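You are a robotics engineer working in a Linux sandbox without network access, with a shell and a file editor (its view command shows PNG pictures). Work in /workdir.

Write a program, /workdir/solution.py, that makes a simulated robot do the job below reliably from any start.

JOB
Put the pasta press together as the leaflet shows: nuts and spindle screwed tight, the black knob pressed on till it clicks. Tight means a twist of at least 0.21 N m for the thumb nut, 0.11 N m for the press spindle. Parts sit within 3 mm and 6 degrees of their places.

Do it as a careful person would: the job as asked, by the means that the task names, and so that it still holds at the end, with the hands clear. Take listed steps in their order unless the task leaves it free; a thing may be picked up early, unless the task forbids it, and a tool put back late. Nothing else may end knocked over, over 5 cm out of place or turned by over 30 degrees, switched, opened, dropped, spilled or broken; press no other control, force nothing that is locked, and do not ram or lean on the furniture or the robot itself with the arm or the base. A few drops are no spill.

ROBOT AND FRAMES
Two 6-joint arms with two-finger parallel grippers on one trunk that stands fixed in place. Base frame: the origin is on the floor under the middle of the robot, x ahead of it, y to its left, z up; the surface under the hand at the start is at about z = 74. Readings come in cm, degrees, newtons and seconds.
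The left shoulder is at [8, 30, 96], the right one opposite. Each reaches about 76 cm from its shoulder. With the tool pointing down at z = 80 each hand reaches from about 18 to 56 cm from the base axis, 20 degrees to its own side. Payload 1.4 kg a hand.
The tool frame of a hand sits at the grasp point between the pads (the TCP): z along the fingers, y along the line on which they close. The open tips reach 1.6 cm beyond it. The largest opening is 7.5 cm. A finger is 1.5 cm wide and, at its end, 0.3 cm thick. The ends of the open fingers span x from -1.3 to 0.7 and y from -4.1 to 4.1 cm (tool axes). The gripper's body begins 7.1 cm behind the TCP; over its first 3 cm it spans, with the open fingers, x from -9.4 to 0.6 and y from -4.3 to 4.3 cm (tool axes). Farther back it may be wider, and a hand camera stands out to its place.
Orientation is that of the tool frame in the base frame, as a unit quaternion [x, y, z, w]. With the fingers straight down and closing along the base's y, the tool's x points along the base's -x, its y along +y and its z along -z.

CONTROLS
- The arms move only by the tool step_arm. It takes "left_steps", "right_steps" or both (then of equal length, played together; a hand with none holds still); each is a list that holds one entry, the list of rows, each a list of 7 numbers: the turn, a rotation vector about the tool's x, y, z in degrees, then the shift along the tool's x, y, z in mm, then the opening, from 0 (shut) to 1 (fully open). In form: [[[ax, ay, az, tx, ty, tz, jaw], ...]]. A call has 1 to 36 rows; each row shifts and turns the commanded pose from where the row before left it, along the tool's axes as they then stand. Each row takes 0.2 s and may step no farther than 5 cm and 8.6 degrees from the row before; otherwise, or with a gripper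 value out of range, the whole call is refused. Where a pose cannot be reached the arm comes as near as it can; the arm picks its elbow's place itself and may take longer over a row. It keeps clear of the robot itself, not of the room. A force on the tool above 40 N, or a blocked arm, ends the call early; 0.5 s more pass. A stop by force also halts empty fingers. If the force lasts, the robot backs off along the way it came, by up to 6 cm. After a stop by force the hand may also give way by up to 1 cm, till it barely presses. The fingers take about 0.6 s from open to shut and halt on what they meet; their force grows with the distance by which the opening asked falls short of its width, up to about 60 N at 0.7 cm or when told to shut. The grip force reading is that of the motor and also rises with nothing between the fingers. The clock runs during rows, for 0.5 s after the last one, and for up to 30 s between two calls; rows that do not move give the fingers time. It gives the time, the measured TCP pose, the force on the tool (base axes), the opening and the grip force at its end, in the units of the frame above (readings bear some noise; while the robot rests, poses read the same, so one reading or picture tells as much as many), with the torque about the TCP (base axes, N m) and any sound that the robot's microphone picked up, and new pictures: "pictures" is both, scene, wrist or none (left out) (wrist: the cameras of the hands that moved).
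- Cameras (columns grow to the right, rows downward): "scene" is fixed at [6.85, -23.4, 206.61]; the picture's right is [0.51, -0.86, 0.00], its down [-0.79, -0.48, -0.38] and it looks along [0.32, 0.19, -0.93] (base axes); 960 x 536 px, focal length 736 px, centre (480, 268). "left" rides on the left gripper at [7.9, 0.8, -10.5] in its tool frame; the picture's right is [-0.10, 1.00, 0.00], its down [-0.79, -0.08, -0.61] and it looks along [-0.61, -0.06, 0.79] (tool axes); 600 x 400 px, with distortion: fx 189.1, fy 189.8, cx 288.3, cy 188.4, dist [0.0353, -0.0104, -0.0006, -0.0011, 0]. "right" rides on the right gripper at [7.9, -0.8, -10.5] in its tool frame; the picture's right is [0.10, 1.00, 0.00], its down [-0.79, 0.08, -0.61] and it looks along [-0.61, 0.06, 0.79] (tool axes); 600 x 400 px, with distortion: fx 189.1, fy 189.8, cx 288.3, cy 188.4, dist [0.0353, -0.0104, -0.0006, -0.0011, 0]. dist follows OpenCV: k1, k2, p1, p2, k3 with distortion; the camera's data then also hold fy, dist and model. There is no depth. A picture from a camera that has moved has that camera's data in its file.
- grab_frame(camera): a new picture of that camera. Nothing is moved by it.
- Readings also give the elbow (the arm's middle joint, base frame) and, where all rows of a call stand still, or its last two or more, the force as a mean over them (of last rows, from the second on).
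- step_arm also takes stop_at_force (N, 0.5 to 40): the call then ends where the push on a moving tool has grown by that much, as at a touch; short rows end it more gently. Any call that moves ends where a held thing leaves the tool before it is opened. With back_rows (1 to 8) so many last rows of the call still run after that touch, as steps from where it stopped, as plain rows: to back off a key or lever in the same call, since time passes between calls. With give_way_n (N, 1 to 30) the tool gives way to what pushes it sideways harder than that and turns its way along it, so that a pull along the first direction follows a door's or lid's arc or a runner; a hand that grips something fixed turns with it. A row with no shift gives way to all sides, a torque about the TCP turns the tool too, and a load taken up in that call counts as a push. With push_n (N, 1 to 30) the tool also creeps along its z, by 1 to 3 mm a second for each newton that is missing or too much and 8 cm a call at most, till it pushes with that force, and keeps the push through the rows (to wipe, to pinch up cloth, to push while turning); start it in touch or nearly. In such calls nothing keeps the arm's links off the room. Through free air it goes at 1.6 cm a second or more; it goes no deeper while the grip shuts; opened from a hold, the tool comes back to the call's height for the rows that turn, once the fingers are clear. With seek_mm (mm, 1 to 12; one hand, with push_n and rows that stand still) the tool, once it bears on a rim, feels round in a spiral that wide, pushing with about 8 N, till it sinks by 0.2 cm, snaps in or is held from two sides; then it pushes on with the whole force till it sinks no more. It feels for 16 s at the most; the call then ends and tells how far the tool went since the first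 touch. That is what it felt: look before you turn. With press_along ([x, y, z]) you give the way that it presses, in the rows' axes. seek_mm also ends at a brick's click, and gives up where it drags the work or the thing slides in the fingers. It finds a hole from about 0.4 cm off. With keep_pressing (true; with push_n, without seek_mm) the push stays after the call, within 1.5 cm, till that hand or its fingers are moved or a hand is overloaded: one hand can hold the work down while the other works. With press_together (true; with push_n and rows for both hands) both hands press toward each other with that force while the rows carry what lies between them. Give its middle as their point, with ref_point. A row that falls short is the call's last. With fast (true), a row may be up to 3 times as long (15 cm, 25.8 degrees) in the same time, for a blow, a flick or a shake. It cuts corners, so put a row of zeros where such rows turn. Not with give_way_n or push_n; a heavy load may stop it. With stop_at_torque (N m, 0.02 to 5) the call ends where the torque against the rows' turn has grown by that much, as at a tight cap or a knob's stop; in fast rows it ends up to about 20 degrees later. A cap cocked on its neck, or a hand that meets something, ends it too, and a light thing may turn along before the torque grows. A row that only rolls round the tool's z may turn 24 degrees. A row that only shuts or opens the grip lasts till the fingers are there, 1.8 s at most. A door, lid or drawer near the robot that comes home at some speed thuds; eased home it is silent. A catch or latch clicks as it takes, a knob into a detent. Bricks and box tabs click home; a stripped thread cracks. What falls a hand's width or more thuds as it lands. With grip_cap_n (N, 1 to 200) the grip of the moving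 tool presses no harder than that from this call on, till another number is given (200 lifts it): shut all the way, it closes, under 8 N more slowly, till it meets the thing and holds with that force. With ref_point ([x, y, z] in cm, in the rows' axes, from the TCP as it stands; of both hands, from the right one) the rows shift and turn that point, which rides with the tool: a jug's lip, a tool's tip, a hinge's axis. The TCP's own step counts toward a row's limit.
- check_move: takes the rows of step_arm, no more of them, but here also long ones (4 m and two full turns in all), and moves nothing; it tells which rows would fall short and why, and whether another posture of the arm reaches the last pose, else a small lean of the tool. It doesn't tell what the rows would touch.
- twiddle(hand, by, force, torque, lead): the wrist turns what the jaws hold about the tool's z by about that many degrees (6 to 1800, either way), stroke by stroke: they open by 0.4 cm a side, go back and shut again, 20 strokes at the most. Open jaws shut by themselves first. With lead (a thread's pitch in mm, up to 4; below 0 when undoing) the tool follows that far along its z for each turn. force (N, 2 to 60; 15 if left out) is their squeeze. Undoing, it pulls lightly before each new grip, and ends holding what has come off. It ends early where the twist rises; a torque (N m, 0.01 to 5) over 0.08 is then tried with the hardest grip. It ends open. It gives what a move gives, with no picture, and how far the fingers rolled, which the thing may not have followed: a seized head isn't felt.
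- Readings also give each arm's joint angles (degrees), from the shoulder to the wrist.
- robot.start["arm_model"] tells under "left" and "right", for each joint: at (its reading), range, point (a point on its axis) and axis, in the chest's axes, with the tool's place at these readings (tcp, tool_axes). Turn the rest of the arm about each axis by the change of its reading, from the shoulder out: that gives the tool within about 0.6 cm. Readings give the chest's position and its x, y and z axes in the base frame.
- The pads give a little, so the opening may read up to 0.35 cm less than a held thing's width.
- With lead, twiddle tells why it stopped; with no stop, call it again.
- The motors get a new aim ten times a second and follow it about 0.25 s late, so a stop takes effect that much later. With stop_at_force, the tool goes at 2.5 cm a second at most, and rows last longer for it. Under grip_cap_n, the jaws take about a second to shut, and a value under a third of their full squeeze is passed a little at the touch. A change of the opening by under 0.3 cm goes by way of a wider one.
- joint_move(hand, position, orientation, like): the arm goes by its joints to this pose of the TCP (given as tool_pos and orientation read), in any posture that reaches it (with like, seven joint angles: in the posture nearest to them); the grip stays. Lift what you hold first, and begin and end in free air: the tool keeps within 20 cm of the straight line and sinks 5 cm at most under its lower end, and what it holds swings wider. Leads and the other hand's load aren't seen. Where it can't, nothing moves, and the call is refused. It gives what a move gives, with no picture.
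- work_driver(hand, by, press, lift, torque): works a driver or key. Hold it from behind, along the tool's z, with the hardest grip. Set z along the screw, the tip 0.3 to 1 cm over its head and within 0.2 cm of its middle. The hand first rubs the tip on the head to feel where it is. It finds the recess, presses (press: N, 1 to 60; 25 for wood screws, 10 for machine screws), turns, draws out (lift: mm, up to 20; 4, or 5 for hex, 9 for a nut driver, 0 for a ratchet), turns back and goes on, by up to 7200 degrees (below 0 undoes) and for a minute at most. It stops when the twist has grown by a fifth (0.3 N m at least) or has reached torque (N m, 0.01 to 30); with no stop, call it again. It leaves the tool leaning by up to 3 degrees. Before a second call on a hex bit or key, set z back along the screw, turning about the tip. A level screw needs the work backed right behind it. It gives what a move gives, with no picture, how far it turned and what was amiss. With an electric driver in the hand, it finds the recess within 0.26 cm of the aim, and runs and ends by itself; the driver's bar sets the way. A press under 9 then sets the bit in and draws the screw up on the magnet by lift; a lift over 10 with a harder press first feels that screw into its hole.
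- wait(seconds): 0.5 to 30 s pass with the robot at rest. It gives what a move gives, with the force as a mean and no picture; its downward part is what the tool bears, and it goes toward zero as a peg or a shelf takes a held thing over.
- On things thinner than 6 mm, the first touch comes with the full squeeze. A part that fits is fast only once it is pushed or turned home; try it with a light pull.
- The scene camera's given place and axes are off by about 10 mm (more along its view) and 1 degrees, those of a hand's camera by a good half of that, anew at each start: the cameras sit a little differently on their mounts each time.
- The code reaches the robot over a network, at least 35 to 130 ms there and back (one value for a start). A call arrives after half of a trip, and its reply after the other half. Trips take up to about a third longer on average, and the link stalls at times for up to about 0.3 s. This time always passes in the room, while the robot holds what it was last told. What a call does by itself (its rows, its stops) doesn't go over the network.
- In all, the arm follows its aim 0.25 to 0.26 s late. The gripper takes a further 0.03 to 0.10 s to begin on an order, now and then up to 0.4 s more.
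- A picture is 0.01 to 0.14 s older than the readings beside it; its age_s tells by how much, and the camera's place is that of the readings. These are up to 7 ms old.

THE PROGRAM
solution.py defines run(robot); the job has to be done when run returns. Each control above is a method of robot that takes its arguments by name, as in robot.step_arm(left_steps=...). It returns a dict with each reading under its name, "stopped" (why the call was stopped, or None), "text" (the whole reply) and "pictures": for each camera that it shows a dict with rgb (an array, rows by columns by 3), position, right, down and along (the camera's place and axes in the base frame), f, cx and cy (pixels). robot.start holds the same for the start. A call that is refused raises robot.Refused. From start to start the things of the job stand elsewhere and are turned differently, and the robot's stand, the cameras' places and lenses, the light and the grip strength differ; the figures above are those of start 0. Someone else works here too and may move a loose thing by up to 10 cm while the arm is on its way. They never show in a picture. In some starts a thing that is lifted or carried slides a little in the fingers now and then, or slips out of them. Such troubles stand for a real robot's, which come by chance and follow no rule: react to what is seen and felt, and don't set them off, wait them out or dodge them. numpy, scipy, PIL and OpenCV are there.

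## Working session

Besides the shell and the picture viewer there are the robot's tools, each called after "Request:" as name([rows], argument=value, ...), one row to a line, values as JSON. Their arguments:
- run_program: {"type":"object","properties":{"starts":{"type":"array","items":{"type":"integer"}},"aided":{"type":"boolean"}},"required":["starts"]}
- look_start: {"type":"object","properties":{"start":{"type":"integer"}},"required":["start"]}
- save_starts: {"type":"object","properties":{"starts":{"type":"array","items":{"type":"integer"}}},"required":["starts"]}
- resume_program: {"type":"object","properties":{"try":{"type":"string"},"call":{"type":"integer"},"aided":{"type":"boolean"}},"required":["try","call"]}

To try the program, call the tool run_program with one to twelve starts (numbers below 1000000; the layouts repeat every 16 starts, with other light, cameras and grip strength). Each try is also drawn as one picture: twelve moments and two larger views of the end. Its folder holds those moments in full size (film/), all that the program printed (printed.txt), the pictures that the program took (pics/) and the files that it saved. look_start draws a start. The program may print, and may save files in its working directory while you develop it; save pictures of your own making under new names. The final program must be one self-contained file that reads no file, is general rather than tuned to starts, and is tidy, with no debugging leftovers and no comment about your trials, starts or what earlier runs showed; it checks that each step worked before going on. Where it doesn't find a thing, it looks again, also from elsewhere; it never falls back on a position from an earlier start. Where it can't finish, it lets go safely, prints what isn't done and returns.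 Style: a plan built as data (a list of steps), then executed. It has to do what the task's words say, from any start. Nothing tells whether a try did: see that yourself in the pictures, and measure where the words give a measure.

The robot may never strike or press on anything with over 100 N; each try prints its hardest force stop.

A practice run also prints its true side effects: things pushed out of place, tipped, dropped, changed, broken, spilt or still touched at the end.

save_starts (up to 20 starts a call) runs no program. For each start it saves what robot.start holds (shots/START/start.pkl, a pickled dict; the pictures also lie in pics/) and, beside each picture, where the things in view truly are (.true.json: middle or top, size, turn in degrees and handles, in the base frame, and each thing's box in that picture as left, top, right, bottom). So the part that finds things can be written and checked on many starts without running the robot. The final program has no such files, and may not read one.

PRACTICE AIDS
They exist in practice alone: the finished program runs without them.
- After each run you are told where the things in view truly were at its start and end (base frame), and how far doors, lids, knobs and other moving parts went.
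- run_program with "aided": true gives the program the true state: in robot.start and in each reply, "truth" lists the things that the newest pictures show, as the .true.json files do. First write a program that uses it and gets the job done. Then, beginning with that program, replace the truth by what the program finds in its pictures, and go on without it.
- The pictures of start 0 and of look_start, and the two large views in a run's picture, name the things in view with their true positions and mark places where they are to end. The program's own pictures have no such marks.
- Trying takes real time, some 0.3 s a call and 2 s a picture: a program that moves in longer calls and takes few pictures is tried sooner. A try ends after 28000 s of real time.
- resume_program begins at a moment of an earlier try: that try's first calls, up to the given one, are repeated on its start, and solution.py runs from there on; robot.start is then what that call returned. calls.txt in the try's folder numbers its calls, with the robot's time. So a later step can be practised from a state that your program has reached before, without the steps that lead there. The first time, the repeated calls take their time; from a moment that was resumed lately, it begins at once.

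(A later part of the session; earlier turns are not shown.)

View /workdir/tmp/a.png

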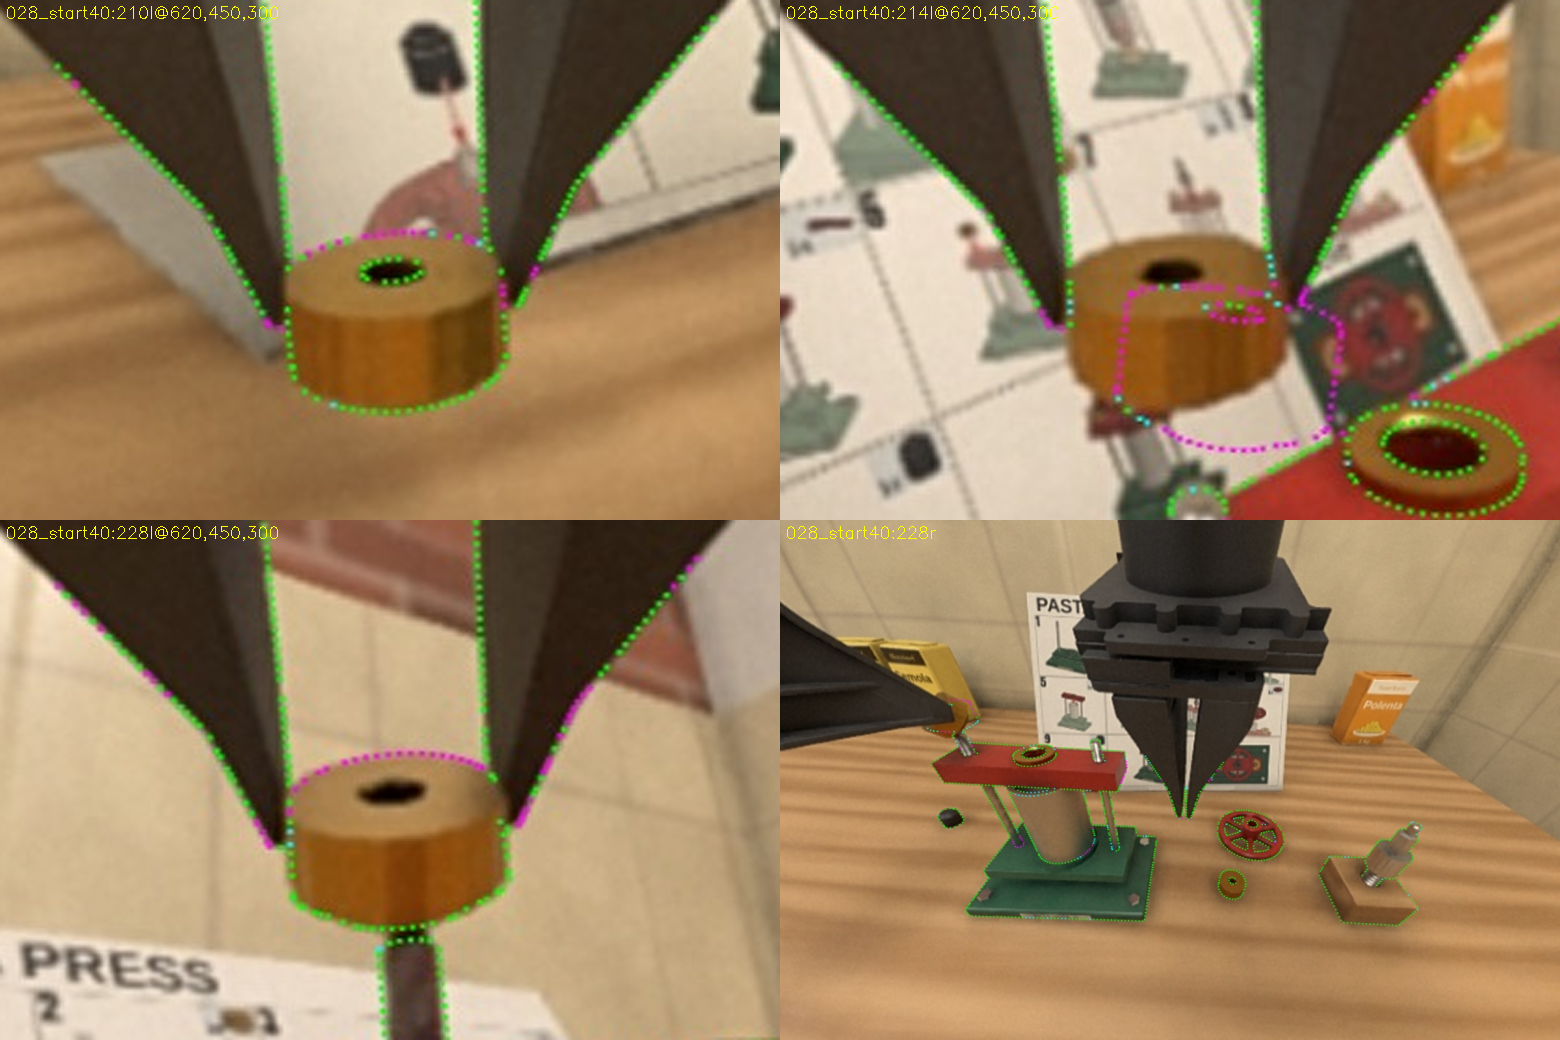

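```bash
cd /workdir && wc -l src/*.py && cat src/a_geom.py src/b_shapes.py
```

```text
  123 src/a_geom.py
  129 src/b_shapes.py
   51 src/c_models.py
  140 src/d_picture.py
  238 src/e_world.py
  139 src/f_find.py
  146 src/g_plan.py
  142 src/h_hands.py
  129 src/i_eyes.py
  470 src/j_tasks.py
   56 src/k_run.py
   71 src/x_dev.py
    2 src/x_run.py
 1836 total
import numpy as np
import cv2
from scipy.spatial.transform import Rotation

UP = np.array([0.0, 0.0, 1.0])
DOWN = np.diag([-1.0, 1.0, -1.0])
SIDE = {"left": -1.0, "right": 1.0}
OTHER = {"left": "right", "right": "left"}


def rot(vector):
    """Rotation matrix of a rotation vector in radians."""
    return cv2.Rodrigues(np.asarray(vector, float))[0]


def rotvec(matrix):
    return Rotation.from_matrix(matrix).as_rotvec()


def turn(axis, degrees):
    return rot(np.eye(3)["xyz".index(axis)] * np.radians(degrees))


def frame(R=np.eye(3), p=(0.0, 0.0, 0.0)):
    T = np.eye(4)
    T[:3, :3], T[:3, 3] = R, p
    return T


def inv(T):
    return frame(T[:3, :3].T, -T[:3, :3].T @ T[:3, 3])


def apply(T, points):
    return np.asarray(points, float) @ T[:3, :3].T + T[:3, 3]


def shifted(T, by):
    return frame(T[:3, :3], T[:3, 3] + by)


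def twist(v):
    """The pose that a small turn v[:3] and shift v[3:] lead to."""
    return frame(rot(v[:3]), v[3:])


def untwist(T):
    return np.r_[rotvec(T[:3, :3]), T[:3, 3]]


def adjoint(T):
    """Carries a small turn and shift from the frame T into the frame that T is given in."""
    A = np.zeros((6, 6))
    A[:3, :3] = A[3:, 3:] = T[:3, :3]
    A[3:, :3] = np.cross(T[:3, 3], T[:3, :3].T).T
    return A


def unit(v):
    return v / np.maximum(np.linalg.norm(v, axis=-1, keepdims=True), 1e-12)


def azimuth(v):
    return np.degrees(np.arctan2(v[1], v[0]))


def wrap(degrees, period=360.0):
    return (degrees + period / 2) % period - period / 2


def tool_pose(point, heading, lean):
    """Tool pose with level closing line, the fingers leaning out along the heading."""
    return frame(turn("z", heading) @ turn("y", -lean) @ DOWN, point)


def heading_of(pose):
    return azimuth(pose[:3, 1]) - 90


UPPER_ARM, FOREARM, FOREARM_BEND, WRIST = 26.4, 25.224, 13.762, 7.4
WRIST_IN_TOOL = np.array([-4.4, 0.0, -16.63])
JOINT_RANGE = np.array([[-148, 173], [-88, 118], [2, 175], [-88, 88], [2, 178], [-118, 118]], float)


def arm_root(hand):
    return np.array([6.0, -30.0 * SIDE[hand], 96.0])


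def forward(hand, q):
    """Tool pose, and a point on and the direction of each joint's axis."""
    s = SIDE[hand]
    Z = turn("z", s * q[0])
    ray = lambda a: Z @ [np.sin(np.radians(a)), 0.0, np.cos(np.radians(a))]
    shoulder = arm_root(hand) + 2.0 * Z[:, 0]
    elbow = shoulder + UPPER_ARM * ray(q[1])
    wrist = elbow + FOREARM * ray(q[1] + q[2] - FOREARM_BEND)
    centre = wrist + WRIST * ray(q[1] + q[2] + q[3])
    A = Z @ turn("y", q[1] + q[2] + q[3] - 180)
    R = A @ turn("x", -s * (q[4] - 90)) @ DOWN @ turn("z", s * q[5])
    points = np.array([arm_root(hand), shoulder, elbow, wrist, centre, centre])
    axes = np.array([s * UP, Z[:, 1], Z[:, 1], Z[:, 1], -s * A[:, 0], s * R[:, 2]])
    return frame(R, centre - R @ WRIST_IN_TOOL), points, axes


def inverse(hand, T):
    """Joint angles for a tool pose, or None where it is too far."""
    s = SIDE[hand]
    centre = apply(T, WRIST_IN_TOOL) - arm_root(hand)
    yaw = np.degrees(np.arctan2(centre[1], centre[0]))
    R = turn("z", -yaw) @ T[:3, :3]
    pitch = np.arctan2(R[0, 2], R[2, 2]) % (2 * np.pi)
    side = np.degrees(np.arcsin(np.clip(R[1, 2], -1, 1)))
    rest = (turn("y", np.degrees(pitch) - 180) @ turn("x", side) @ DOWN).T @ R
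    roll = np.degrees(np.arctan2(rest[1, 0], rest[0, 0]))
    x = np.hypot(centre[0], centre[1]) - 2.0 - WRIST * np.sin(pitch)
    z = centre[2] - WRIST * np.cos(pitch)
    c = (x * x + z * z - UPPER_ARM ** 2 - FOREARM ** 2) / (2 * UPPER_ARM * FOREARM)
    if abs(c) > 1:
        return None
    bend = np.arccos(c)
    lift = np.arctan2(x, z) - np.arctan2(FOREARM * np.sin(bend), UPPER_ARM + FOREARM * c)
    lift, elbow = np.degrees(lift), np.degrees(bend) + FOREARM_BEND
    return np.array([s * yaw, lift, elbow, np.degrees(pitch) - lift - elbow, 90 - s * side, s * roll])
from a_geom import *  # build:drop
from scipy.spatial import ConvexHull

ROOM, GREEN, RED, BRASS, WHITE, BLACK, STEEL, POST, RIM, HOLLOW, BORE, GLARE, BLOCK, PAPER, HIDDEN = range(15)
GRAZING = 0.2  # Brass mirrors the room where the sine of the angle of sight is below this.


class Lathe:
    """A solid of revolution. Its profile of (radius, height) runs up the outside."""

    def __init__(self, profile, paint, at=(0.0, 0.0)):
        self.profile = np.array(profile, float)
        self.paint = np.broadcast_to(paint, len(profile) - 1)
        self.at = np.array([at[0], at[1], 0.0])
        low, high = self.profile[:, 1].min(), self.profile[:, 1].max()
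        self.centre = self.at + UP * (low + high) / 2
        self.radius = np.hypot(self.profile[:, 0].max(), (high - low) / 2)

    def faces(self):
        return zip(self.profile[:-1], self.profile[1:], self.paint)

    def hit(self, eye, rays):
        """Distance along each ray to the solid, and the paint that is met."""
        o = eye - self.at
        best, paint = np.full(len(rays), np.inf), np.zeros(len(rays), int)
        with np.errstate(all="ignore"):
            for (r0, z0), (r1, z1), colour in self.faces():
                if z0 == z1:
                    t = (z0 - o[2]) / rays[:, 2]
                    r = np.hypot(o[0] + t * rays[:, 0], o[1] + t * rays[:, 1])
                    found = [(t, (r - r0) * (r - r1) <= 0)]
                else:
                    slope = (r1 - r0) / (z1 - z0)
                    e, k = r0 + slope * (o[2] - z0), slope * rays[:, 2]
                    a = rays[:, 0] ** 2 + rays[:, 1] ** 2 - k * k
                    b = rays[:, :2] @ o[:2] - e * k
                    root = np.sqrt(b * b - a * (o[:2] @ o[:2] - e * e))
                    found = [(t, (o[2] + t * rays[:, 2] - z0) * (o[2] + t * rays[:, 2] - z1) <= 0)
                             for t in ((-b - root) / a, (-b + root) / a)]
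                glares = (colour == BRASS) & (r1 < r0) & (rays[:, 2] > -GRAZING)
                for t, inside in found:
                    nearer = inside & (t > 0) & (t < best)
                    best[nearer], paint[nearer] = t[nearer], np.where(glares[nearer], GLARE, colour)
        return best, paint

    def edges(self, eye, step):
        """Points on the rims and on the outline seen from the eye, with their tangents."""
        o = eye - self.at
        for r, z in self.profile:
            if r > 0:
                a = np.linspace(0, 2 * np.pi, max(8, int(2 * np.pi * r / step)), endpoint=False)
                c, s = np.cos(a), np.sin(a)
                yield self.at + np.c_[r * c, r * s, z + 0 * a], np.c_[-s, c, 0 * a]
        for (r0, z0), (r1, z1), _ in self.faces():
            if z1 > z0:
                c = (r0 + (r1 - r0) * (o[2] - z0) / (z1 - z0)) / max(np.hypot(o[0], o[1]), 1e-6)
                for a in np.arctan2(o[1], o[0]) + np.array([-1, 1]) * np.arccos(c) if abs(c) < 1 else ():
                    out = np.array([np.cos(a), np.sin(a), 0.0])
                    yield along(self.at + r0 * out + z0 * UP, self.at + r1 * out + z1 * UP, step)

    def distance(self, points):
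        """Distance of points from the solid, below zero inside it."""
        d = points - self.at
        q = np.c_[np.hypot(d[:, 0], d[:, 1]), d[:, 2]]
        best, inside = np.full(len(q), np.inf), np.zeros(len(q), bool)
        for a, b in zip(self.profile, np.roll(self.profile, -1, 0)):
            if a[0] > 0 or b[0] > 0:
                t = np.clip((q - a) @ (b - a) / max((b - a) @ (b - a), 1e-9), 0, 1)
                best = np.minimum(best, np.linalg.norm(q - a - t[:, None] * (b - a), axis=1))
            if a[1] != b[1]:
                t = (q[:, 1] - a[1]) / (b[1] - a[1])
                inside ^= ((a[1] > q[:, 1]) != (b[1] > q[:, 1])) & (q[:, 0] < a[0] + t * (b[0] - a[0]))
        return np.where(inside, -best, best)


class Hull:
    """A convex solid, given by its corners."""

    def __init__(self, corners, paint):
        self.corners, self.paint = np.array(corners, float), paint
        hull = ConvexHull(self.corners)
        self.planes = np.unique(hull.equations.round(6), axis=0)
        self.lines = [sorted(set(hull.simplices[i]) & set(hull.simplices[j]))
                      for i, others in enumerate(hull.neighbors) for j in others
                      if i < j and hull.equations[i, :3] @ hull.equations[j, :3] < 0.999]
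        self.centre = (self.corners.min(0) + self.corners.max(0)) / 2
        self.radius = np.linalg.norm(self.corners - self.centre, axis=1).max()

    def hit(self, eye, rays):
        rate = rays @ self.planes[:, :3].T
        t = -(self.planes[:, :3] @ eye + self.planes[:, 3]) / np.where(rate == 0, 1e-12, rate)
        enter = np.where(rate < 0, t, -np.inf).max(1)
        leave = np.where(rate >= 0, t, np.inf).min(1)
        return np.where((enter < leave) & (enter > 0), enter, np.inf), np.full(len(rays), self.paint)

    def edges(self, eye, step):
        for i, j in self.lines if self.paint not in (PAPER, HIDDEN) else ():
            yield along(self.corners[i], self.corners[j], step)

    def distance(self, points):
        return (points @ self.planes[:, :3].T + self.planes[:, 3]).max(1)


def along(a, b, step):
    n = max(1, int(np.linalg.norm(b - a) / step))
    return a + np.outer((np.arange(n) + 0.5) / n, b - a), np.tile(unit(b - a), (n, 1))


def box(x, y, z, paint, yaw=0.0):
    return Hull(np.array([(a, b, c) for a in x for b in y for c in z]) @ turn("z", yaw).T, paint)


def rod(radius, low, high, paint, at=(0.0, 0.0)):
    return Lathe([(0, low), (radius, low), (radius, high), (0, high)], paint, at)


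def cast(bodies, eye, rays):
    """What each ray meets first among bodies, given as (solids, pose): distance, paint, body."""
    depth, paint, owner = np.full(len(rays), np.inf), np.zeros(len(rays), int), np.full(len(rays), -1)
    for index, (solids, pose) in enumerate(bodies):
        o, d = apply(inv(pose), eye), rays @ pose[:3, :3]
        for solid in solids:
            to = solid.centre - o
            near = np.flatnonzero(to @ to - np.maximum(d @ to, 0) ** 2 < solid.radius ** 2)
            if len(near):
                t, colour = solid.hit(o, d[near])
                first = t < depth[near]
                depth[near[first]], paint[near[first]], owner[near[first]] = t[first], colour[first], index
    return depth, paint, owner
```

```bash
cd /workdir && cat src/c_models.py src/d_picture.py
```

```text
from b_shapes import *  # build:drop

POST_Y, POST_TOP, SEAT_FLOOR, SEAT_RIM, STAND_FLOOR = 5.2, 17.65, 4.95, 5.65, 0.8
SHAPES = {
    "base": [Hull([(x * (5.39 - cut), y * (8.9 - cut), z) for x in (-1, 1) for y in (-1, 1)
                   for cut, z in ((0.09, 0), (0, 0.09), (0, 1.21), (0.09, 1.3))], GREEN),
             box((-3.39, 3.39), (-6.77, 6.77), (3.82, SEAT_FLOOR), GREEN),
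             Lathe([(3.2, SEAT_FLOOR), (3.2, SEAT_RIM), (2.4, SEAT_RIM), (2.4, SEAT_FLOOR)], GREEN)]
            + [solid for y in (-POST_Y, POST_Y) for solid in
               (rod(1.0, 1.3, 3.82, GREEN, (0, y)), rod(0.39, SEAT_FLOOR, POST_TOP, POST, (0, y)))],
    "die": [Lathe([(0, 0), (2.15, 0), (2.3, 0.15), (2.3, 1.82), (2.15, 1.97), (0, 1.97)], BRASS)],
    "barrel": [Lathe([(2.35, 0), (2.79, 0), (2.79, 8.45), (2.35, 8.45), (2.35, 0)], [STEEL, STEEL, RIM, BORE])],
    "piston": [Lathe([(0, 0), (2.29, 0), (2.29, 1.6), (1.1, 1.6), (1.1, 4.17), (0, 4.17)], WHITE)],
    "yoke": [box((-1.8, 1.8), (-6.9, 6.9), (0, 1.8), RED),
             Lathe([(1.5, 1.8), (1.5, 2.15), (0.86, 2.15), (0, 2.15)], [BRASS, BRASS, HOLLOW])]
            + [Lathe([(0.45, 1.805), (0, 1.805)], HOLLOW, (0, y)) for y in (-POST_Y, POST_Y)],
    "nut": [Lathe([(0, 0), (0.9, 0), (0.9, 0.3), (1.48, 0.3), (1.48, 1.6), (0.42, 1.6), (0, 1.6)], [BRASS] * 5 + [HOLLOW])],
    "spindle": [Lathe([(0, 0), (0.74, 0), (0.74, 5.0), (1.4, 5.0), (1.4, 7.55), (0.76, 7.55), (0.76, 9.7),
                       (0.4, 9.9), (0.4, 10.95), (0, 10.95)], STEEL)],
    "stand": [box((-2.98, 2.98), (-2.98, 2.98), (0, 3.55), BLOCK)],
    "wheel": [Lathe([(3.85, 0), (4.53, 0), (4.68, 0.15), (4.68, 0.78), (4.53, 0.93), (3.85, 0.93), (3.7, 0.78),
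                     (3.7, 0.15), (3.85, 0)], RED),
              Lathe([(0, 0), (1.39, 0), (1.39, 2.29), (0.7, 2.29), (0, 2.29)], [RED, RED, RED, HOLLOW])]
             + [box((-3.8, 3.8), (-0.33, 0.33), (0.15, 0.78), RED, a) for a in (0, 60, 120)],
    "knob": [Lathe([(0, 0), (1.09, 0), (1.09, 1.62), (0.69, 2.07), (0, 2.07)], BLACK)],
    "leaflet": [Hull([(x, y, z) for x, z in ((0, 0), (9.2, 26.5), (18.4, 0)) for y in (-21, 21)], PAPER)],
    "leaflet's foot": [Hull([(0.35 * z + x, y, z) for x in (0, 0.2) for y in (-21, 21) for z in (0, 7)], WHITE)],
}
PAINT = {"base": GREEN, "die": BRASS, "barrel": STEEL, "piston": WHITE, "yoke": RED, "nut": BRASS,
         "spindle": STEEL, "stand": BLOCK, "wheel": RED, "knob": BLACK, "leaflet's foot": WHITE}
WEIGHT = {"die": 2.1, "barrel": 3.7, "piston": 0.4, "yoke": 2.3, "nut": 0.7, "spindle": 2.0, "wheel": 1.2, "knob": 0.1}
TURN_PERIOD = {"base": 180, "yoke": 180, "stand": 90, "wheel": 60}

# A finger in three levels, tip first: tool z, x of its two edges, thickness.
FINGER_LEVELS = [(1.42, 0.32, -0.94, 0.27), (-1.56, 0.55, -3.13, 0.63), (-4.4, 0.71, -5.2, 1.65)]


def finger(side):
    rings = [[(x, side * y, z) for x in (near, far) for y in (0, thick)] for z, near, far, thick in FINGER_LEVELS]
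    return [Hull(rings[0] + rings[1], BLACK), Hull(rings[1] + rings[2], BLACK),
            Hull([(x, side * y, z) for z, xs in ((-4.4, (0.8, -5.6)), (-6.2, (0.8, -8.8)), (-7.6, (0.8, -9.4)))
                  for x in xs for y in (-0.1, 2.1)], HIDDEN)]


JAW_LEVELS = [(1.6, 0.7, -1.3, 0.35), (-0.8, 0.7, -2.9, 0.75), (-2.7, 0.7, -5.0, 1.55), (-3.9, 0.7, -6.4, 1.7),
              (-5.2, 0.7, -9.4, 2.55), (-7.6, 0.7, -9.4, 2.6)]
FINGERS = {side: finger(side) for side in (-1, 1)}
PALM = [box((-9.6, 0.8), (-4.4, 4.4), (-10.1, -6.0), HIDDEN), box((-13.0, -0.9), (-3.9, 3.9), (-21.0, -10.1), HIDDEN)]
BOOM = [Hull([(x, y, z) for x, z in ((-1, -12.2), (-1, -10.8), (9, -9.7), (11, -12), (9, -14)) for y in (-2.3, 2.3)], HIDDEN)]
MARK = {"base": (0, 0, 3.5), "die": (0, 0, 1), "barrel": (0, 0, 8.4), "piston": (0, 0, 1.5), "yoke": (0, 3.2, 1), "nut": (0, 0, 0.8),
        "spindle": (0, 0, 7), "stand": (0, 0, 2), "wheel": (0, 0, 0.8), "knob": (0, 0, 1), "leaflet's foot": (1, 0, 3)}
from c_models import *  # build:drop

TABLE_Z = 74.0
WOOD_RGB = np.array([175.0, 130.0, 85.0])
SCORED = (GREEN, RED, BRASS, WHITE, BLACK, HOLLOW)


def ramp(value, low, high):
    return np.clip((value - low) / (high - low), 0.0, 1.0)


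class Picture:
    """A camera picture with its lens, its given pose and a colour score for each paint."""

    def __init__(self, data):
        self.rgb = np.asarray(data["rgb"], np.float32)
        self.focal = np.array([data["f"], data.get("fy", data["f"])], float)
        self.middle = np.array([data["cx"], data["cy"]], float) - 0.5
        self.dist = np.asarray(data["dist"] if data.get("dist") is not None else np.zeros(5), float)
        axes = Rotation.from_matrix(np.c_[data["right"], data["down"], data["along"]]).as_matrix()
        self.given = frame(axes, data["position"])
        self.size = np.array(self.rgb.shape[1::-1])
        self.grade()

    def project(self, points):
        depth = np.maximum(points[..., 2], 1e-3)
        x, y = np.clip(points[..., 0] / depth, -9, 9), np.clip(points[..., 1] / depth, -9, 9)
        (k1, k2, p1, p2, k3), (fx, fy), (cx, cy) = self.dist.tolist(), self.focal.tolist(), self.middle.tolist()
        r2 = np.minimum(x * x + y * y, 5.0)
        scale = 1 + r2 * (k1 + r2 * (k2 + r2 * k3)) + 2 * (p1 * y + p2 * x)
        return np.stack([(x * scale + p2 * r2) * fx + cx, (y * scale + p1 * r2) * fy + cy], -1)

    def rays(self, pixels):
        flat = ((np.asarray(pixels, float) - self.middle) / self.focal).reshape(-1, 1, 2)
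        flat = cv2.undistortPoints(flat, np.eye(3), self.dist).reshape(-1, 2)
        return unit(np.c_[flat, np.ones(len(flat))])

    def shows(self, pixels, margin=0.0):
        half = (self.size - 1) / 2
        return (np.abs(pixels[..., 0] - half[0]) <= half[0] - margin) & (np.abs(pixels[..., 1] - half[1]) <= half[1] - margin)

    def grade(self):
        """Balance the colours on the wooden table top and score every pixel for each paint."""
        spots = np.array([(x, y, TABLE_Z) for x in np.arange(25, 70, 1.5) for y in np.arange(-50, 42, 1.5)])
        pixels = self.project(apply(inv(self.given), spots))
        colours = sample(self.rgb, pixels[self.shows(pixels)][None])[0] if self.shows(pixels).any() else np.zeros((0, 3))
        colours = colours[(colours[:, 0] > 1.12 * colours[:, 1]) & (colours[:, 1] > 1.15 * colours[:, 2])]
        colours = colours[colours[:, 1] > 60]
        if len(colours) > 30:
            self.rgb = self.rgb * (WOOD_RGB / np.median(colours, 0)).astype(np.float32)
        r, g, b = np.moveaxis(np.log(cv2.GaussianBlur(self.rgb, (0, 0), 0.6) + 8.0), 2, 0)
        u, v = r - g, g - b
        level = np.exp(np.maximum(r, g))
        self.score = np.zeros((HIDDEN + 1,) + self.rgb.shape[:2], np.float32)
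        self.score[ROOM] = ramp(np.abs(u - 0.32), 0.2, 0.12) * ramp(np.abs(v - 0.42), 0.26, 0.15) * ramp(level, 55, 100)
        self.score[GREEN] = ramp(-u, 0.02, 0.2) * ramp(level, 170, 140)
        self.score[RED] = ramp(u - v, 0.2, 0.45) * ramp(u, 0.4, 0.6)
        self.score[BRASS] = ramp(v, 0.52, 0.68) * ramp(v - u, 0.0, 0.15)
        self.score[WHITE] = ramp(u + v, 0.45, 0.3) * ramp(level, 105, 135)
        self.score[BLACK] = ramp(level, 105, 80) * ramp(u + v, 0.7, 0.5) * ramp(u, -0.2, -0.05)
        self.score[HOLLOW] = ramp(level, 130, 80)


def sample(image, pixels):
    pixels = np.ascontiguousarray(pixels, np.float32)
    return cv2.remap(image, pixels, None, cv2.INTER_LINEAR, borderMode=cv2.BORDER_REPLICATE)


class Outline:
    """Visible points on the borders between paints, as a camera should see them."""

    def __init__(self, picture, camera, bodies, wanted):
        eye, to_camera = camera[:3, 3], inv(camera)
        parts = [(np.zeros(0, int), np.zeros((0, 3)), np.zeros((0, 3)), np.zeros((0, 3)), np.zeros(0, int))]
        for index in wanted:
            solids, pose = bodies[index]
            o, T = apply(inv(pose), eye), to_camera @ pose
            for k, solid in enumerate(solids):
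                step = 2.0 * max(np.linalg.norm(solid.centre - o), 8.0) / picture.focal[0]
                for points, tangents in solid.edges(o, step):
                    parts.append((np.full(len(points), index), points, apply(T, points), tangents @ T[:3, :3].T, np.full(len(points), k)))
        self.body, self.local, self.seen, tangents, self.solid = (np.concatenate(column) for column in zip(*parts))
        self.pixel = picture.project(self.seen)
        self.normal = unit(picture.project(self.seen + 0.01 * tangents) - self.pixel)[:, ::-1] * [1, -1]
        self.keep((self.seen[:, 2] > 2.0) & picture.shows(self.pixel, 4))
        self.inner = self.outer = np.zeros(len(self.body), int)
        self.clear = np.zeros(len(self.body), bool)
        if not len(self.body):
            return
        offsets = np.array([-2.6, -1.2, -0.15, 0.15, 1.2, 2.6])
        rays = picture.rays(self.pixel + offsets[:, None, None] * self.normal) @ camera[:3, :3].T
        depth, paint, owner = (a.reshape(len(offsets), -1) for a in cast(bodies, eye, rays))
        distance = np.linalg.norm(self.seen, axis=1)
        flip = np.where(owner[2] == owner[3], np.abs(depth[3] - distance) < np.abs(depth[2] - distance),
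                        owner[3] == self.body)
        self.normal[flip] *= -1
        depth, paint, owner = (np.where(flip, a[::-1], a) for a in (depth, paint, owner))
        self.inner, self.outer = paint[2], paint[3]
        self.clear = (paint[0] == paint[2]) & (paint[5] == paint[3])
        self.keep((owner[2] == self.body) & (np.abs(depth[2] - distance) < 0.03 * distance)
                  & (depth[3] > 0.985 * distance) & (paint[2] != paint[3]) & (paint[1] == paint[2])
                  & (paint[4] == paint[3]) & (paint != HIDDEN).all(0) & ((paint[2] != WHITE) | (paint[3] != PAPER))
                  & ((paint[2] != GLARE) | (owner[3] == self.body)))
        self.keep(np.sort(np.unique(self.pixel // 2, axis=0, return_index=True)[1]))

    def keep(self, which):
        for name, value in vars(self).items():
            setattr(self, name, value[which])

    def match(self, picture, spread):
        """For each point, how far along its normal the picture has that border, and how plainly."""
        reach = np.ceil(min(3 * spread.max(), 24.0)) + 4
        s = np.arange(-reach, reach + 0.25, 0.5)
        line = self.pixel[:, None] + s[:, None] * self.normal[:, None]
        across = self.normal[:, None, ::-1] * [1, -1]
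        colour = sum(sample(picture.rgb, line + k * across) for k in (-0.8, 0, 0.8)) / 3
        cell = np.clip(np.rint(line).astype(int), 0, picture.size - 1)
        first, second = (picture.score[paint[:, None], cell[..., 1], cell[..., 0]] for paint in (self.inner, self.outer))
        before, after = (lambda a: a[:, :-8]), (lambda a: a[:, 8:])
        jump = after(colour) - before(colour)
        slope = cv2.sepFilter2D(colour, -1, np.array([-1, -2, -1.7, 0, 1.7, 2, 1]) / 8.7, np.ones(1))[:, 4:-4]
        strength = np.maximum((slope * unit(jump)).sum(2), 0)
        fit = np.maximum(before(first) - after(first), after(second) - before(second))
        plain = ~np.isin(self.inner, SCORED) & ~np.isin(self.outer, SCORED)
        fit = np.where(plain[:, None], 0.5, fit)
        quality = np.maximum(fit, 0) * strength / (strength + 6.0)
        peak = np.zeros(strength.shape, bool)
        peak[:, 1:-1] = (strength[:, 1:-1] >= strength[:, :-2]) & (strength[:, 1:-1] > strength[:, 2:])
        s = s[4:-4]
        merit = peak * quality * np.sqrt(strength) * np.exp(-0.25 * (s / spread[:, None]) ** 2) * (np.abs(s) <= 3 * spread[:, None])
        rows, at = np.arange(len(merit)), np.clip(merit.argmax(1), 1, len(s) - 2)
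        a, b, c = ((slope[rows, at + k] * unit(jump[rows, at])).sum(1) for k in (-1, 0, 1))
        offset = s[at] + 0.5 * np.clip(0.5 * (a - c) / np.minimum(a - 2 * b + c, -1e-6), -1, 1)
        return offset, np.where(merit[rows, at] > 0, quality[rows, at], 0.0)

    def leverage(self, picture):
        """Pixels along the normal for a turn and a shift of each point in the camera's frame."""
        pull = np.stack([((picture.project(self.seen + 1e-3 * axis) - self.pixel) * self.normal).sum(1)
                         for axis in np.eye(3)], 1) / 1e-3
        return np.c_[np.cross(self.seen, pull), pull]
```

```bash
cd /workdir && cat src/e_world.py src/f_find.py
```

```text
from d_picture import *  # build:drop


def variances(degrees, cm):
    return np.r_[np.radians(np.broadcast_to(degrees, 3)), np.broadcast_to(cm, 3)] ** 2


class Link:
    """A frame whose pose on its parent is known only as well as the world's covariance says."""

    def __init__(self, world, parent=None, variance=np.zeros(6)):
        self.world, self.parent, self.local = world, parent, np.eye(4)
        self.slot = slice(len(world.cov), len(world.cov) + len(variance))
        world.cov = np.pad(world.cov, (0, len(variance)))
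        world.cov[self.slot, self.slot] = np.diag(variance)
        world.links.append(self)

    @property
    def pose(self):
        return self.local if self.parent is None else self.parent.pose @ self.local

    def own_jacobian(self):
        return adjoint(self.pose)

    def jacobian(self):
        J = np.zeros((6, len(self.world.cov))) if self.parent is None else self.parent.jacobian()
        J[:, self.slot] = self.own_jacobian()
        return J

    def nudge(self, change, undo=False):
        self.local = self.local @ (inv(twist(change)) if undo else twist(change))

    def loosen(self, degrees, cm, keep=1.0):
        cov = self.world.cov
        cov[self.slot] *= keep
        cov[:, self.slot] *= keep
        cov[self.slot, self.slot] += np.diag(variances(degrees, cm))

    def put(self, pose, degrees, cm, parent=None):
        self.parent, self.local = parent, pose if parent is None else inv(parent.pose) @ pose
        self.loosen(degrees, cm, keep=0.0)


class Thing(Link):
    """A part of the press, its base or the spindle's stand."""

    def __init__(self, world, name):
        super().__init__(world)
        self.kind = name.split()[-1]
        self.solids = SHAPES[self.kind]
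        self.known = self.mounted = False


class Arm(Link):
    """An arm with the errors of its readings: joint offsets, and a tilt and shift of the shoulder."""

    def __init__(self, world, hand):
        super().__init__(world, world.trunk, np.r_[np.radians([2.2] * 6 + [0.8] * 2), [1.2] * 3] ** 2)
        self.hand, self.errors, self.tied = hand, np.zeros(11), False
        self.tool = Link(world, self, variances(0.3, 0.15))
        self.camera = Link(world, self.tool, variances(0.5, 0.35))
        self.read, self.joints, self.opening = np.eye(4), None, 0.0

    def shoulder(self):
        root = frame(p=arm_root(self.hand))
        return root @ twist(np.insert(self.errors[6:], 2, 0.0)) @ inv(root)

    def nudge(self, change, undo=False):
        self.errors = self.errors + (-change if undo else change)
        true, self.points, self.axes = forward(self.hand, self.joints + np.degrees(self.errors[:6]))
        self.local = self.shoulder() @ true @ inv(forward(self.hand, self.joints)[0]) @ self.read

    def own_jacobian(self):
        joints = np.c_[self.axes, np.cross(self.points, self.axes)].T
        root = np.delete(adjoint(frame(p=arm_root(self.hand))), 2, axis=1)
        return adjoint(self.parent.pose @ self.shoulder()) @ np.c_[joints, root]

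    def follow(self, read, joints, opening):
        """Take over a new reading. What was learnt of the joints' play fades as they move."""
        travel = np.inf if self.joints is None else np.abs(joints - self.joints).sum()
        self.read, self.joints, self.opening = read, joints, opening
        self.nudge(0.0)
        keep = np.exp(-travel / 60.0) * (0.85 if travel > 0.25 else 0.995)
        self.tool.local = twist(untwist(self.tool.local) * np.exp(-travel / 60.0))
        self.tool.loosen(0.3 * np.sqrt(1 - keep ** 2), 0.15 * np.sqrt(1 - keep ** 2), keep)

    def joints_for(self, pose):
        """The joint readings at which the tool truly has this pose, or None if it is too far."""
        q = inverse(self.hand, inv(self.parent.pose @ self.shoulder()) @ pose @ inv(self.tool.local))
        return None if q is None else q - np.degrees(self.errors[:6])

    def joints_now(self):
        q = self.joints_for(self.tool.pose)
        return q if q is not None and np.abs(q - self.joints).max() < 5 else self.joints

    def pose_at(self, joints):
        return self.parent.pose @ self.shoulder() @ forward(self.hand, joints + np.degrees(self.errors[:6]))[0] @ self.tool.local

    def root(self):
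        return apply(self.parent.pose, arm_root(self.hand))

    def bearing(self, point):
        return azimuth(point - self.root())

    def off_the_trunk(self, pose):
        return apply(inv(self.parent.pose) @ pose, [WRIST_IN_TOOL, self.camera.local[:3, 3]])[:, 0].min() > 21.0

    def limbs(self, pose):
        """Points along the middle of the forearm and of the wrist's housings, with the tool at this pose."""
        joints = self.joints_for(pose)
        _, points, axes = forward(self.hand, self.joints if joints is None else joints)
        elbow, wrist, centre = points[2:5]
        nose = -6.5 * SIDE[self.hand] * axes[4]
        return apply(self.parent.pose, [*np.linspace(elbow, wrist, 7)[2:], centre, centre + nose, (centre + wrist) / 2 + nose])

    def fingers(self):
        return [(FINGERS[side], self.tool.pose @ frame(p=(0, side * self.opening / 2, 0))) for side in (-1, 1)]


class View:
    """A hand's picture, the reading that goes with it, and what fitting it to the world gave."""

    def __init__(self, arm, data):
        self.arm, self.picture = arm, Picture(data)
        self.reading = (arm.read, arm.joints, arm.opening)
        self.camera, self.support = arm.camera.pose, {}

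    def in_sight(self, thing):
        return self.support.get(thing, (0, 0))[1] >= 30


def agreement(thing, *supports):
    """The share of a thing's outline that some views bear out; little of it in sight counts against it."""
    good, seen = np.sum([support.get(thing, (0, 0)) for support in supports], axis=0)
    return good / max(seen, 18)


class World:
    """Where everything is, in the frame of the press's base, kept by a Kalman filter on outlines."""

    def __init__(self, names):
        self.cov, self.links = np.zeros((0, 0)), []
        self.trunk = Link(self)
        self.trunk.local = frame(p=-TABLE_Z * UP)
        self.arms = {hand: Arm(self, hand) for hand in SIDE}
        self.things = {name: Thing(self, name) for name in names}
        self.random = np.random.default_rng(0)

    def known(self):
        return [thing for thing in self.things.values() if thing.known]

    def loose(self):
        return [thing for thing in self.things.values() if thing.kind in WEIGHT and not thing.mounted and thing.parent is None]

    def held(self, hand):
        return [thing for thing in self.known() if thing.parent is self.arms[hand].tool]

    def nudge(self, change, undo=False):
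        for link in self.links:
            link.nudge(change[link.slot], undo)

    def scene(self, arm):
        """The bodies before a hand's camera, and the links of those whose outlines are fitted."""
        other = self.arms[OTHER[arm.hand]]
        bodies = [(thing.solids, thing.pose) for thing in self.known()] + arm.fingers()
        bodies += [(PALM, arm.tool.pose), (PALM + BOOM, other.tool.pose)] + other.fingers()
        return bodies, self.known() + [arm.tool] * 2

    def settle(self, view, change, ignored):
        """Pull the outlines onto the picture from a first guess; the world is left as it was."""
        camera, picture, size = view.arm.camera, view.picture, len(self.cov)
        widest = 8.0
        while True:
            self.nudge(change)
            bodies, links = self.scene(view.arm)
            outline = Outline(picture, camera.pose, bodies, range(len(links)))
            relative = [adjoint(inv(camera.pose)) @ (link.jacobian() - camera.jacobian()) for link in links]
            self.nudge(change, undo=True)
            groups = [(links[i], relative[i], outline.body == i) for i in np.unique(outline.body)]
            lever = outline.leverage(picture)
            A = np.zeros((len(lever), size))
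            for _, J, own in groups:
                A[own] = lever[own] @ J
            coarse = np.maximum(1.0, 15.0 / np.linalg.norm(outline.seen, axis=1))
            spread = np.minimum(np.sqrt((A @ self.cov * A).sum(1) + 0.6 * coarse ** 2), widest * coarse)
            offset, quality = outline.match(picture, spread)
            trust = (quality > 0.1) * np.minimum(quality / 0.5, 1) * np.where(outline.clear, 1.0, 0.4)
            bias = np.c_[0.15 * outline.normal, np.full(len(lever), 0.25)] * coarse[:, None]
            wanted, error = offset + A @ change, offset
            for scale in (1.0, 0.6, 0.45):
                H, g = np.zeros((size, size)), np.zeros(size)
                weight = trust / (1 + (error / (scale * spread)) ** 2) / (0.3 * spread ** 2 + 0.1)
                for link, J, own in groups:
                    if link not in ignored and np.mean(trust[own] > 0) > 0.3:
                        L, B, w = np.c_[lever[own], wanted[own]], bias[own], weight[own]
                        M = L.T * w @ L - L.T * w @ B @ np.linalg.solve(B.T * w @ B + np.eye(3), B.T * w @ L)
                        H += J.T @ M[:6, :6] @ J
                        g += J.T @ M[:6, 6]
                cov = np.linalg.solve(np.eye(size) + self.cov @ H, self.cov)
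                change = cov @ g
                error = wanted - A @ change
            if widest <= 0.8:
                break
            widest = (spread / coarse).max()
            widest = max(0.8, widest * (0.85 if np.abs((error - offset) / coarse).max() > 0.5 * widest else 0.5))
        agrees = (quality > 0.1) & (np.abs(error) < coarse)
        support = {link: (0, 0) for link in links}
        for link, _, own in groups:
            support[link] = (support[link][0] + agrees[own].sum(), support[link][1] + own.sum())
        return change, (cov + cov.T) / 2, support

    def fit(self, view, guess=None, tries=1, need=None):
        """Learn from a view, unless it fails to show the needed thing. What it does not bear out has no say."""
        guess = np.zeros(len(self.cov)) if guess is None else guess
        starts = [guess] + [self.random.multivariate_normal(guess, 0.3 * self.cov, check_valid="ignore") for _ in range(tries - 1)]
        results = [self.settle(view, start, ()) for start in starts]
        change, cov, support = max(results, key=lambda result: sum(good for good, _ in result[2].values()))
        doubted = [link for link, (good, seen) in support.items() if 0 < good < 0.4 * seen]
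        if doubted:
            change, cov, support = self.settle(view, change, doubted)
        view.support = support
        if need is not None and agreement(need, support) < 0.55:
            return False
        self.nudge(change)
        self.cov, view.camera = cov, view.arm.camera.pose
        return True

    def guess(self, view, thing, seen):
        """The likeliest change that puts a thing about where it was seen, in the camera's frame."""
        camera = view.arm.camera
        J = adjoint(inv(thing.pose)) @ (thing.jacobian() - camera.jacobian())
        miss = untwist(inv(thing.pose) @ camera.pose @ seen)
        return self.cov @ J.T @ np.linalg.solve(J @ self.cov @ J.T + np.diag(variances(4.0, 0.4)), miss)

    def recall(self, view):
        """Set an arm to the reading at which a view was taken."""
        view.arm.follow(*view.reading)
        view.camera = view.arm.camera.pose
from e_world import *  # build:drop

TILE = 8.0
LEAST_SCORE = {"barrel": 0.3, "spindle": 0.21}


def free_pixels(world, view):
    """Which pixels show neither the hand nor a thing that is known already."""
    picture, tool = view.picture, view.camera @ inv(view.arm.camera.local)
    bodies = [(thing.solids, thing.pose) for thing in world.known()] + [(PALM, tool)]
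    bodies += [(FINGERS[side], tool @ frame(p=(0, side * view.reading[2] / 2, 0))) for side in (-1, 1)]
    grid = np.stack(np.meshgrid(*(np.arange(1.5, n, 4) for n in picture.size)), -1)
    rays = picture.rays(grid.reshape(-1, 2)) @ view.camera[:3, :3].T
    free = (cast(bodies, view.camera[:3, 3], rays)[2] < 0).reshape(grid.shape[:2])
    return np.pad(cv2.resize(free.astype(np.float32), picture.size.tolist())[2:-2, 2:-2], 2)


def square(half, step):
    line = np.arange(-half, half + step / 2, step)
    return np.stack(np.meshgrid(line, line, 0.0), -1).reshape(-1, 3)


def evidence(view, free, kind, pose, shifts, width):
    """For a pose under each shift: how well the picture shows the outline, and what share of it is in sight."""
    picture, paint = view.picture, PAINT[kind]
    outline = Outline(picture, view.camera, [(SHAPES[kind], pose)], [0])
    if paint in SCORED:
        outline.keep(outline.inner == paint)
    if len(outline.body) < 12 or not picture.shows(outline.pixel, 7).all():
        return np.zeros((2, len(shifts)))
    outline.keep(slice(None, None, 1 + len(outline.body) // 90))
    pixels = picture.project(np.float32(outline.seen) + np.float32(shifts @ view.camera[:3, :3])[:, None])
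    out = np.float32(width * outline.normal)
    if paint in SCORED:
        score = sample(picture.score[paint], pixels - out) - sample(picture.score[paint], pixels + out)
    else:
        jump, ripple = (np.abs(sample(picture.rgb, pixels + d) - sample(picture.rgb, pixels - d)) @ np.ones(3, np.float32)
                        for d in (out, out[:, ::-1] * np.float32([1, -1])))
        score = (jump - ripple) / (jump + 25.0)
    wood = np.maximum(0.3 + 0.7 * sample(picture.score[ROOM], pixels + 2 * out), outline.outer != ROOM)
    sight = sample(free, pixels - out)
    return np.array([(np.maximum(score, 0) * wood * sight).mean(1), sight.mean(1)])


def apart(found):
    """The best of each cluster among (score, pose), best first."""
    best = []
    for score, pose in sorted(found, key=lambda entry: -entry[0])[:200]:
        if all(np.linalg.norm(pose[:3, 3] - other[:3, 3]) > 2.0 for _, other in best):
            best.append((score, pose))
    return best


def sweep(world, view, free, kind, rests, width):
    """Slide a thing's outline over the table, in each of its resting poses, as one view sees it."""
    picture, to_camera = view.picture, inv(view.camera)
    hint = picture.score[PAINT[kind]] if PAINT[kind] in SCORED else cv2.dilate(1 - picture.score[ROOM], np.ones((11, 11)))
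    hint = cv2.blur(hint * free, (7, 7))
    tiles = apply(world.trunk.pose, [(x, y, 0) for x in np.arange(20, 78, TILE) for y in np.arange(-52, 53, TILE)])
    for tile in tiles * [1, 1, 0]:
        grid = square(0.55 * TILE, 1.3 * width * max(apply(to_camera, tile)[2], 15.0) / picture.focal[0])
        for rest in rests:
            marks = apply(to_camera, tile + grid + apply(rest, MARK[kind]))
            pixels = picture.project(marks)
            likely = grid[(marks[:, 2] > 5) & (np.linalg.norm(marks, axis=1) < 55) & picture.shows(pixels, 6)
                          & (sample(hint, pixels[None])[0] > 0.25)]
            if len(likely):
                middle = likely.mean(0)
                score, sight = evidence(view, free, kind, shifted(rest, tile + middle), likely - middle, width)
                score /= np.maximum(sight, 0.75)
                yield score.max(), shifted(rest, tile + likely[score.argmax()])


def scan(world, views, kind, rests, width=1.6):
    """Likely poses of a thing on the table, scored by all the views together, best first."""
    masks = [free_pixels(world, view) for view in views]
    found, shifts = [], square(0.45, 0.15)
    for view, free in zip(views, masks):
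        for _, pose in apart(sweep(world, view, free, kind, rests, width))[:3]:
            score, sight = sum(evidence(*pair, kind, pose, shifts, width) for pair in zip(views, masks))
            score /= sight + 0.5
            found.append((score.max(), shifted(pose, shifts[score.argmax()])))
    return apart(found)


def turned(rest, period, step):
    return [frame(turn("z", yaw)) @ rest for yaw in np.arange(-period / 2, period / 2, step)] or [rest]


def find_base(world, views):
    """Tie each arm to the press's base. Returns whether both have seen it."""
    base = world.things["base"]
    for hand in ("right", "left"):
        arm, found, base.known = world.arms[hand], [], False
        for view in views:
            if view.arm is arm and not arm.tied:
                world.recall(view)
                found += [(score, view, inv(view.camera) @ pose)
                          for score, pose in scan(world, [view], "base", turned(np.eye(4), 180, 10), 4.0)[:1]]
        base.known = True
        for _, view, seen in sorted(found, key=lambda entry: -entry[0]):
            world.recall(view)
            if not world.arms[OTHER[hand]].tied:
                world.trunk.put(inv(view.camera @ seen) @ world.trunk.pose, (0.2, 0.2, 10), (8, 8, 0.5))
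            arm.tied = world.fit(view, world.guess(view, base, seen), tries=3, need=base)
            if arm.tied:
                break
    return all(arm.tied for arm in world.arms.values())


def find_thing(world, views, thing, rests):
    """Look for a thing on the table, and take the first place that the views bear out."""
    thing.known = False
    found = scan(world, views, thing.kind, rests)
    for score, pose in found[:3]:
        thing.known = score > LEAST_SCORE.get(thing.kind, 0.33)
        thing.put(pose, (0, 0, 5), (0.4, 0.4, 0))
        for view in sorted(views, key=lambda v: np.linalg.norm(v.camera[:3, 3] - pose[:3, 3])) if thing.known else ():
            world.recall(view)
            if world.fit(view, need=thing):
                thing.debug = (round(float(score), 2), [round(float(s), 2) for s, p in found if p is not pose][:2], view.support[thing])  # dev
                return True
        thing.known = False
    return False


def find_among(world, views, thing, poses):
    """Take the pose, among some, that the views bear out best, if they bear out any."""

    def merit(pose):
        thing.put(pose, 2.5, 0.2)
        return agreement(thing, *(world.settle(view, np.zeros(len(world.cov)), ())[2] for view in views))

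    thing.known = True
    note("  among", [(round(pose[2, 3], 1), round(merit(pose), 2)) for pose in poses])  # dev
    thing.put(max(poses, key=merit), 2.5, 0.2)
    for view in views:
        world.fit(view)
    thing.known = agreement(thing, *(view.support for view in views)) > 0.5
```

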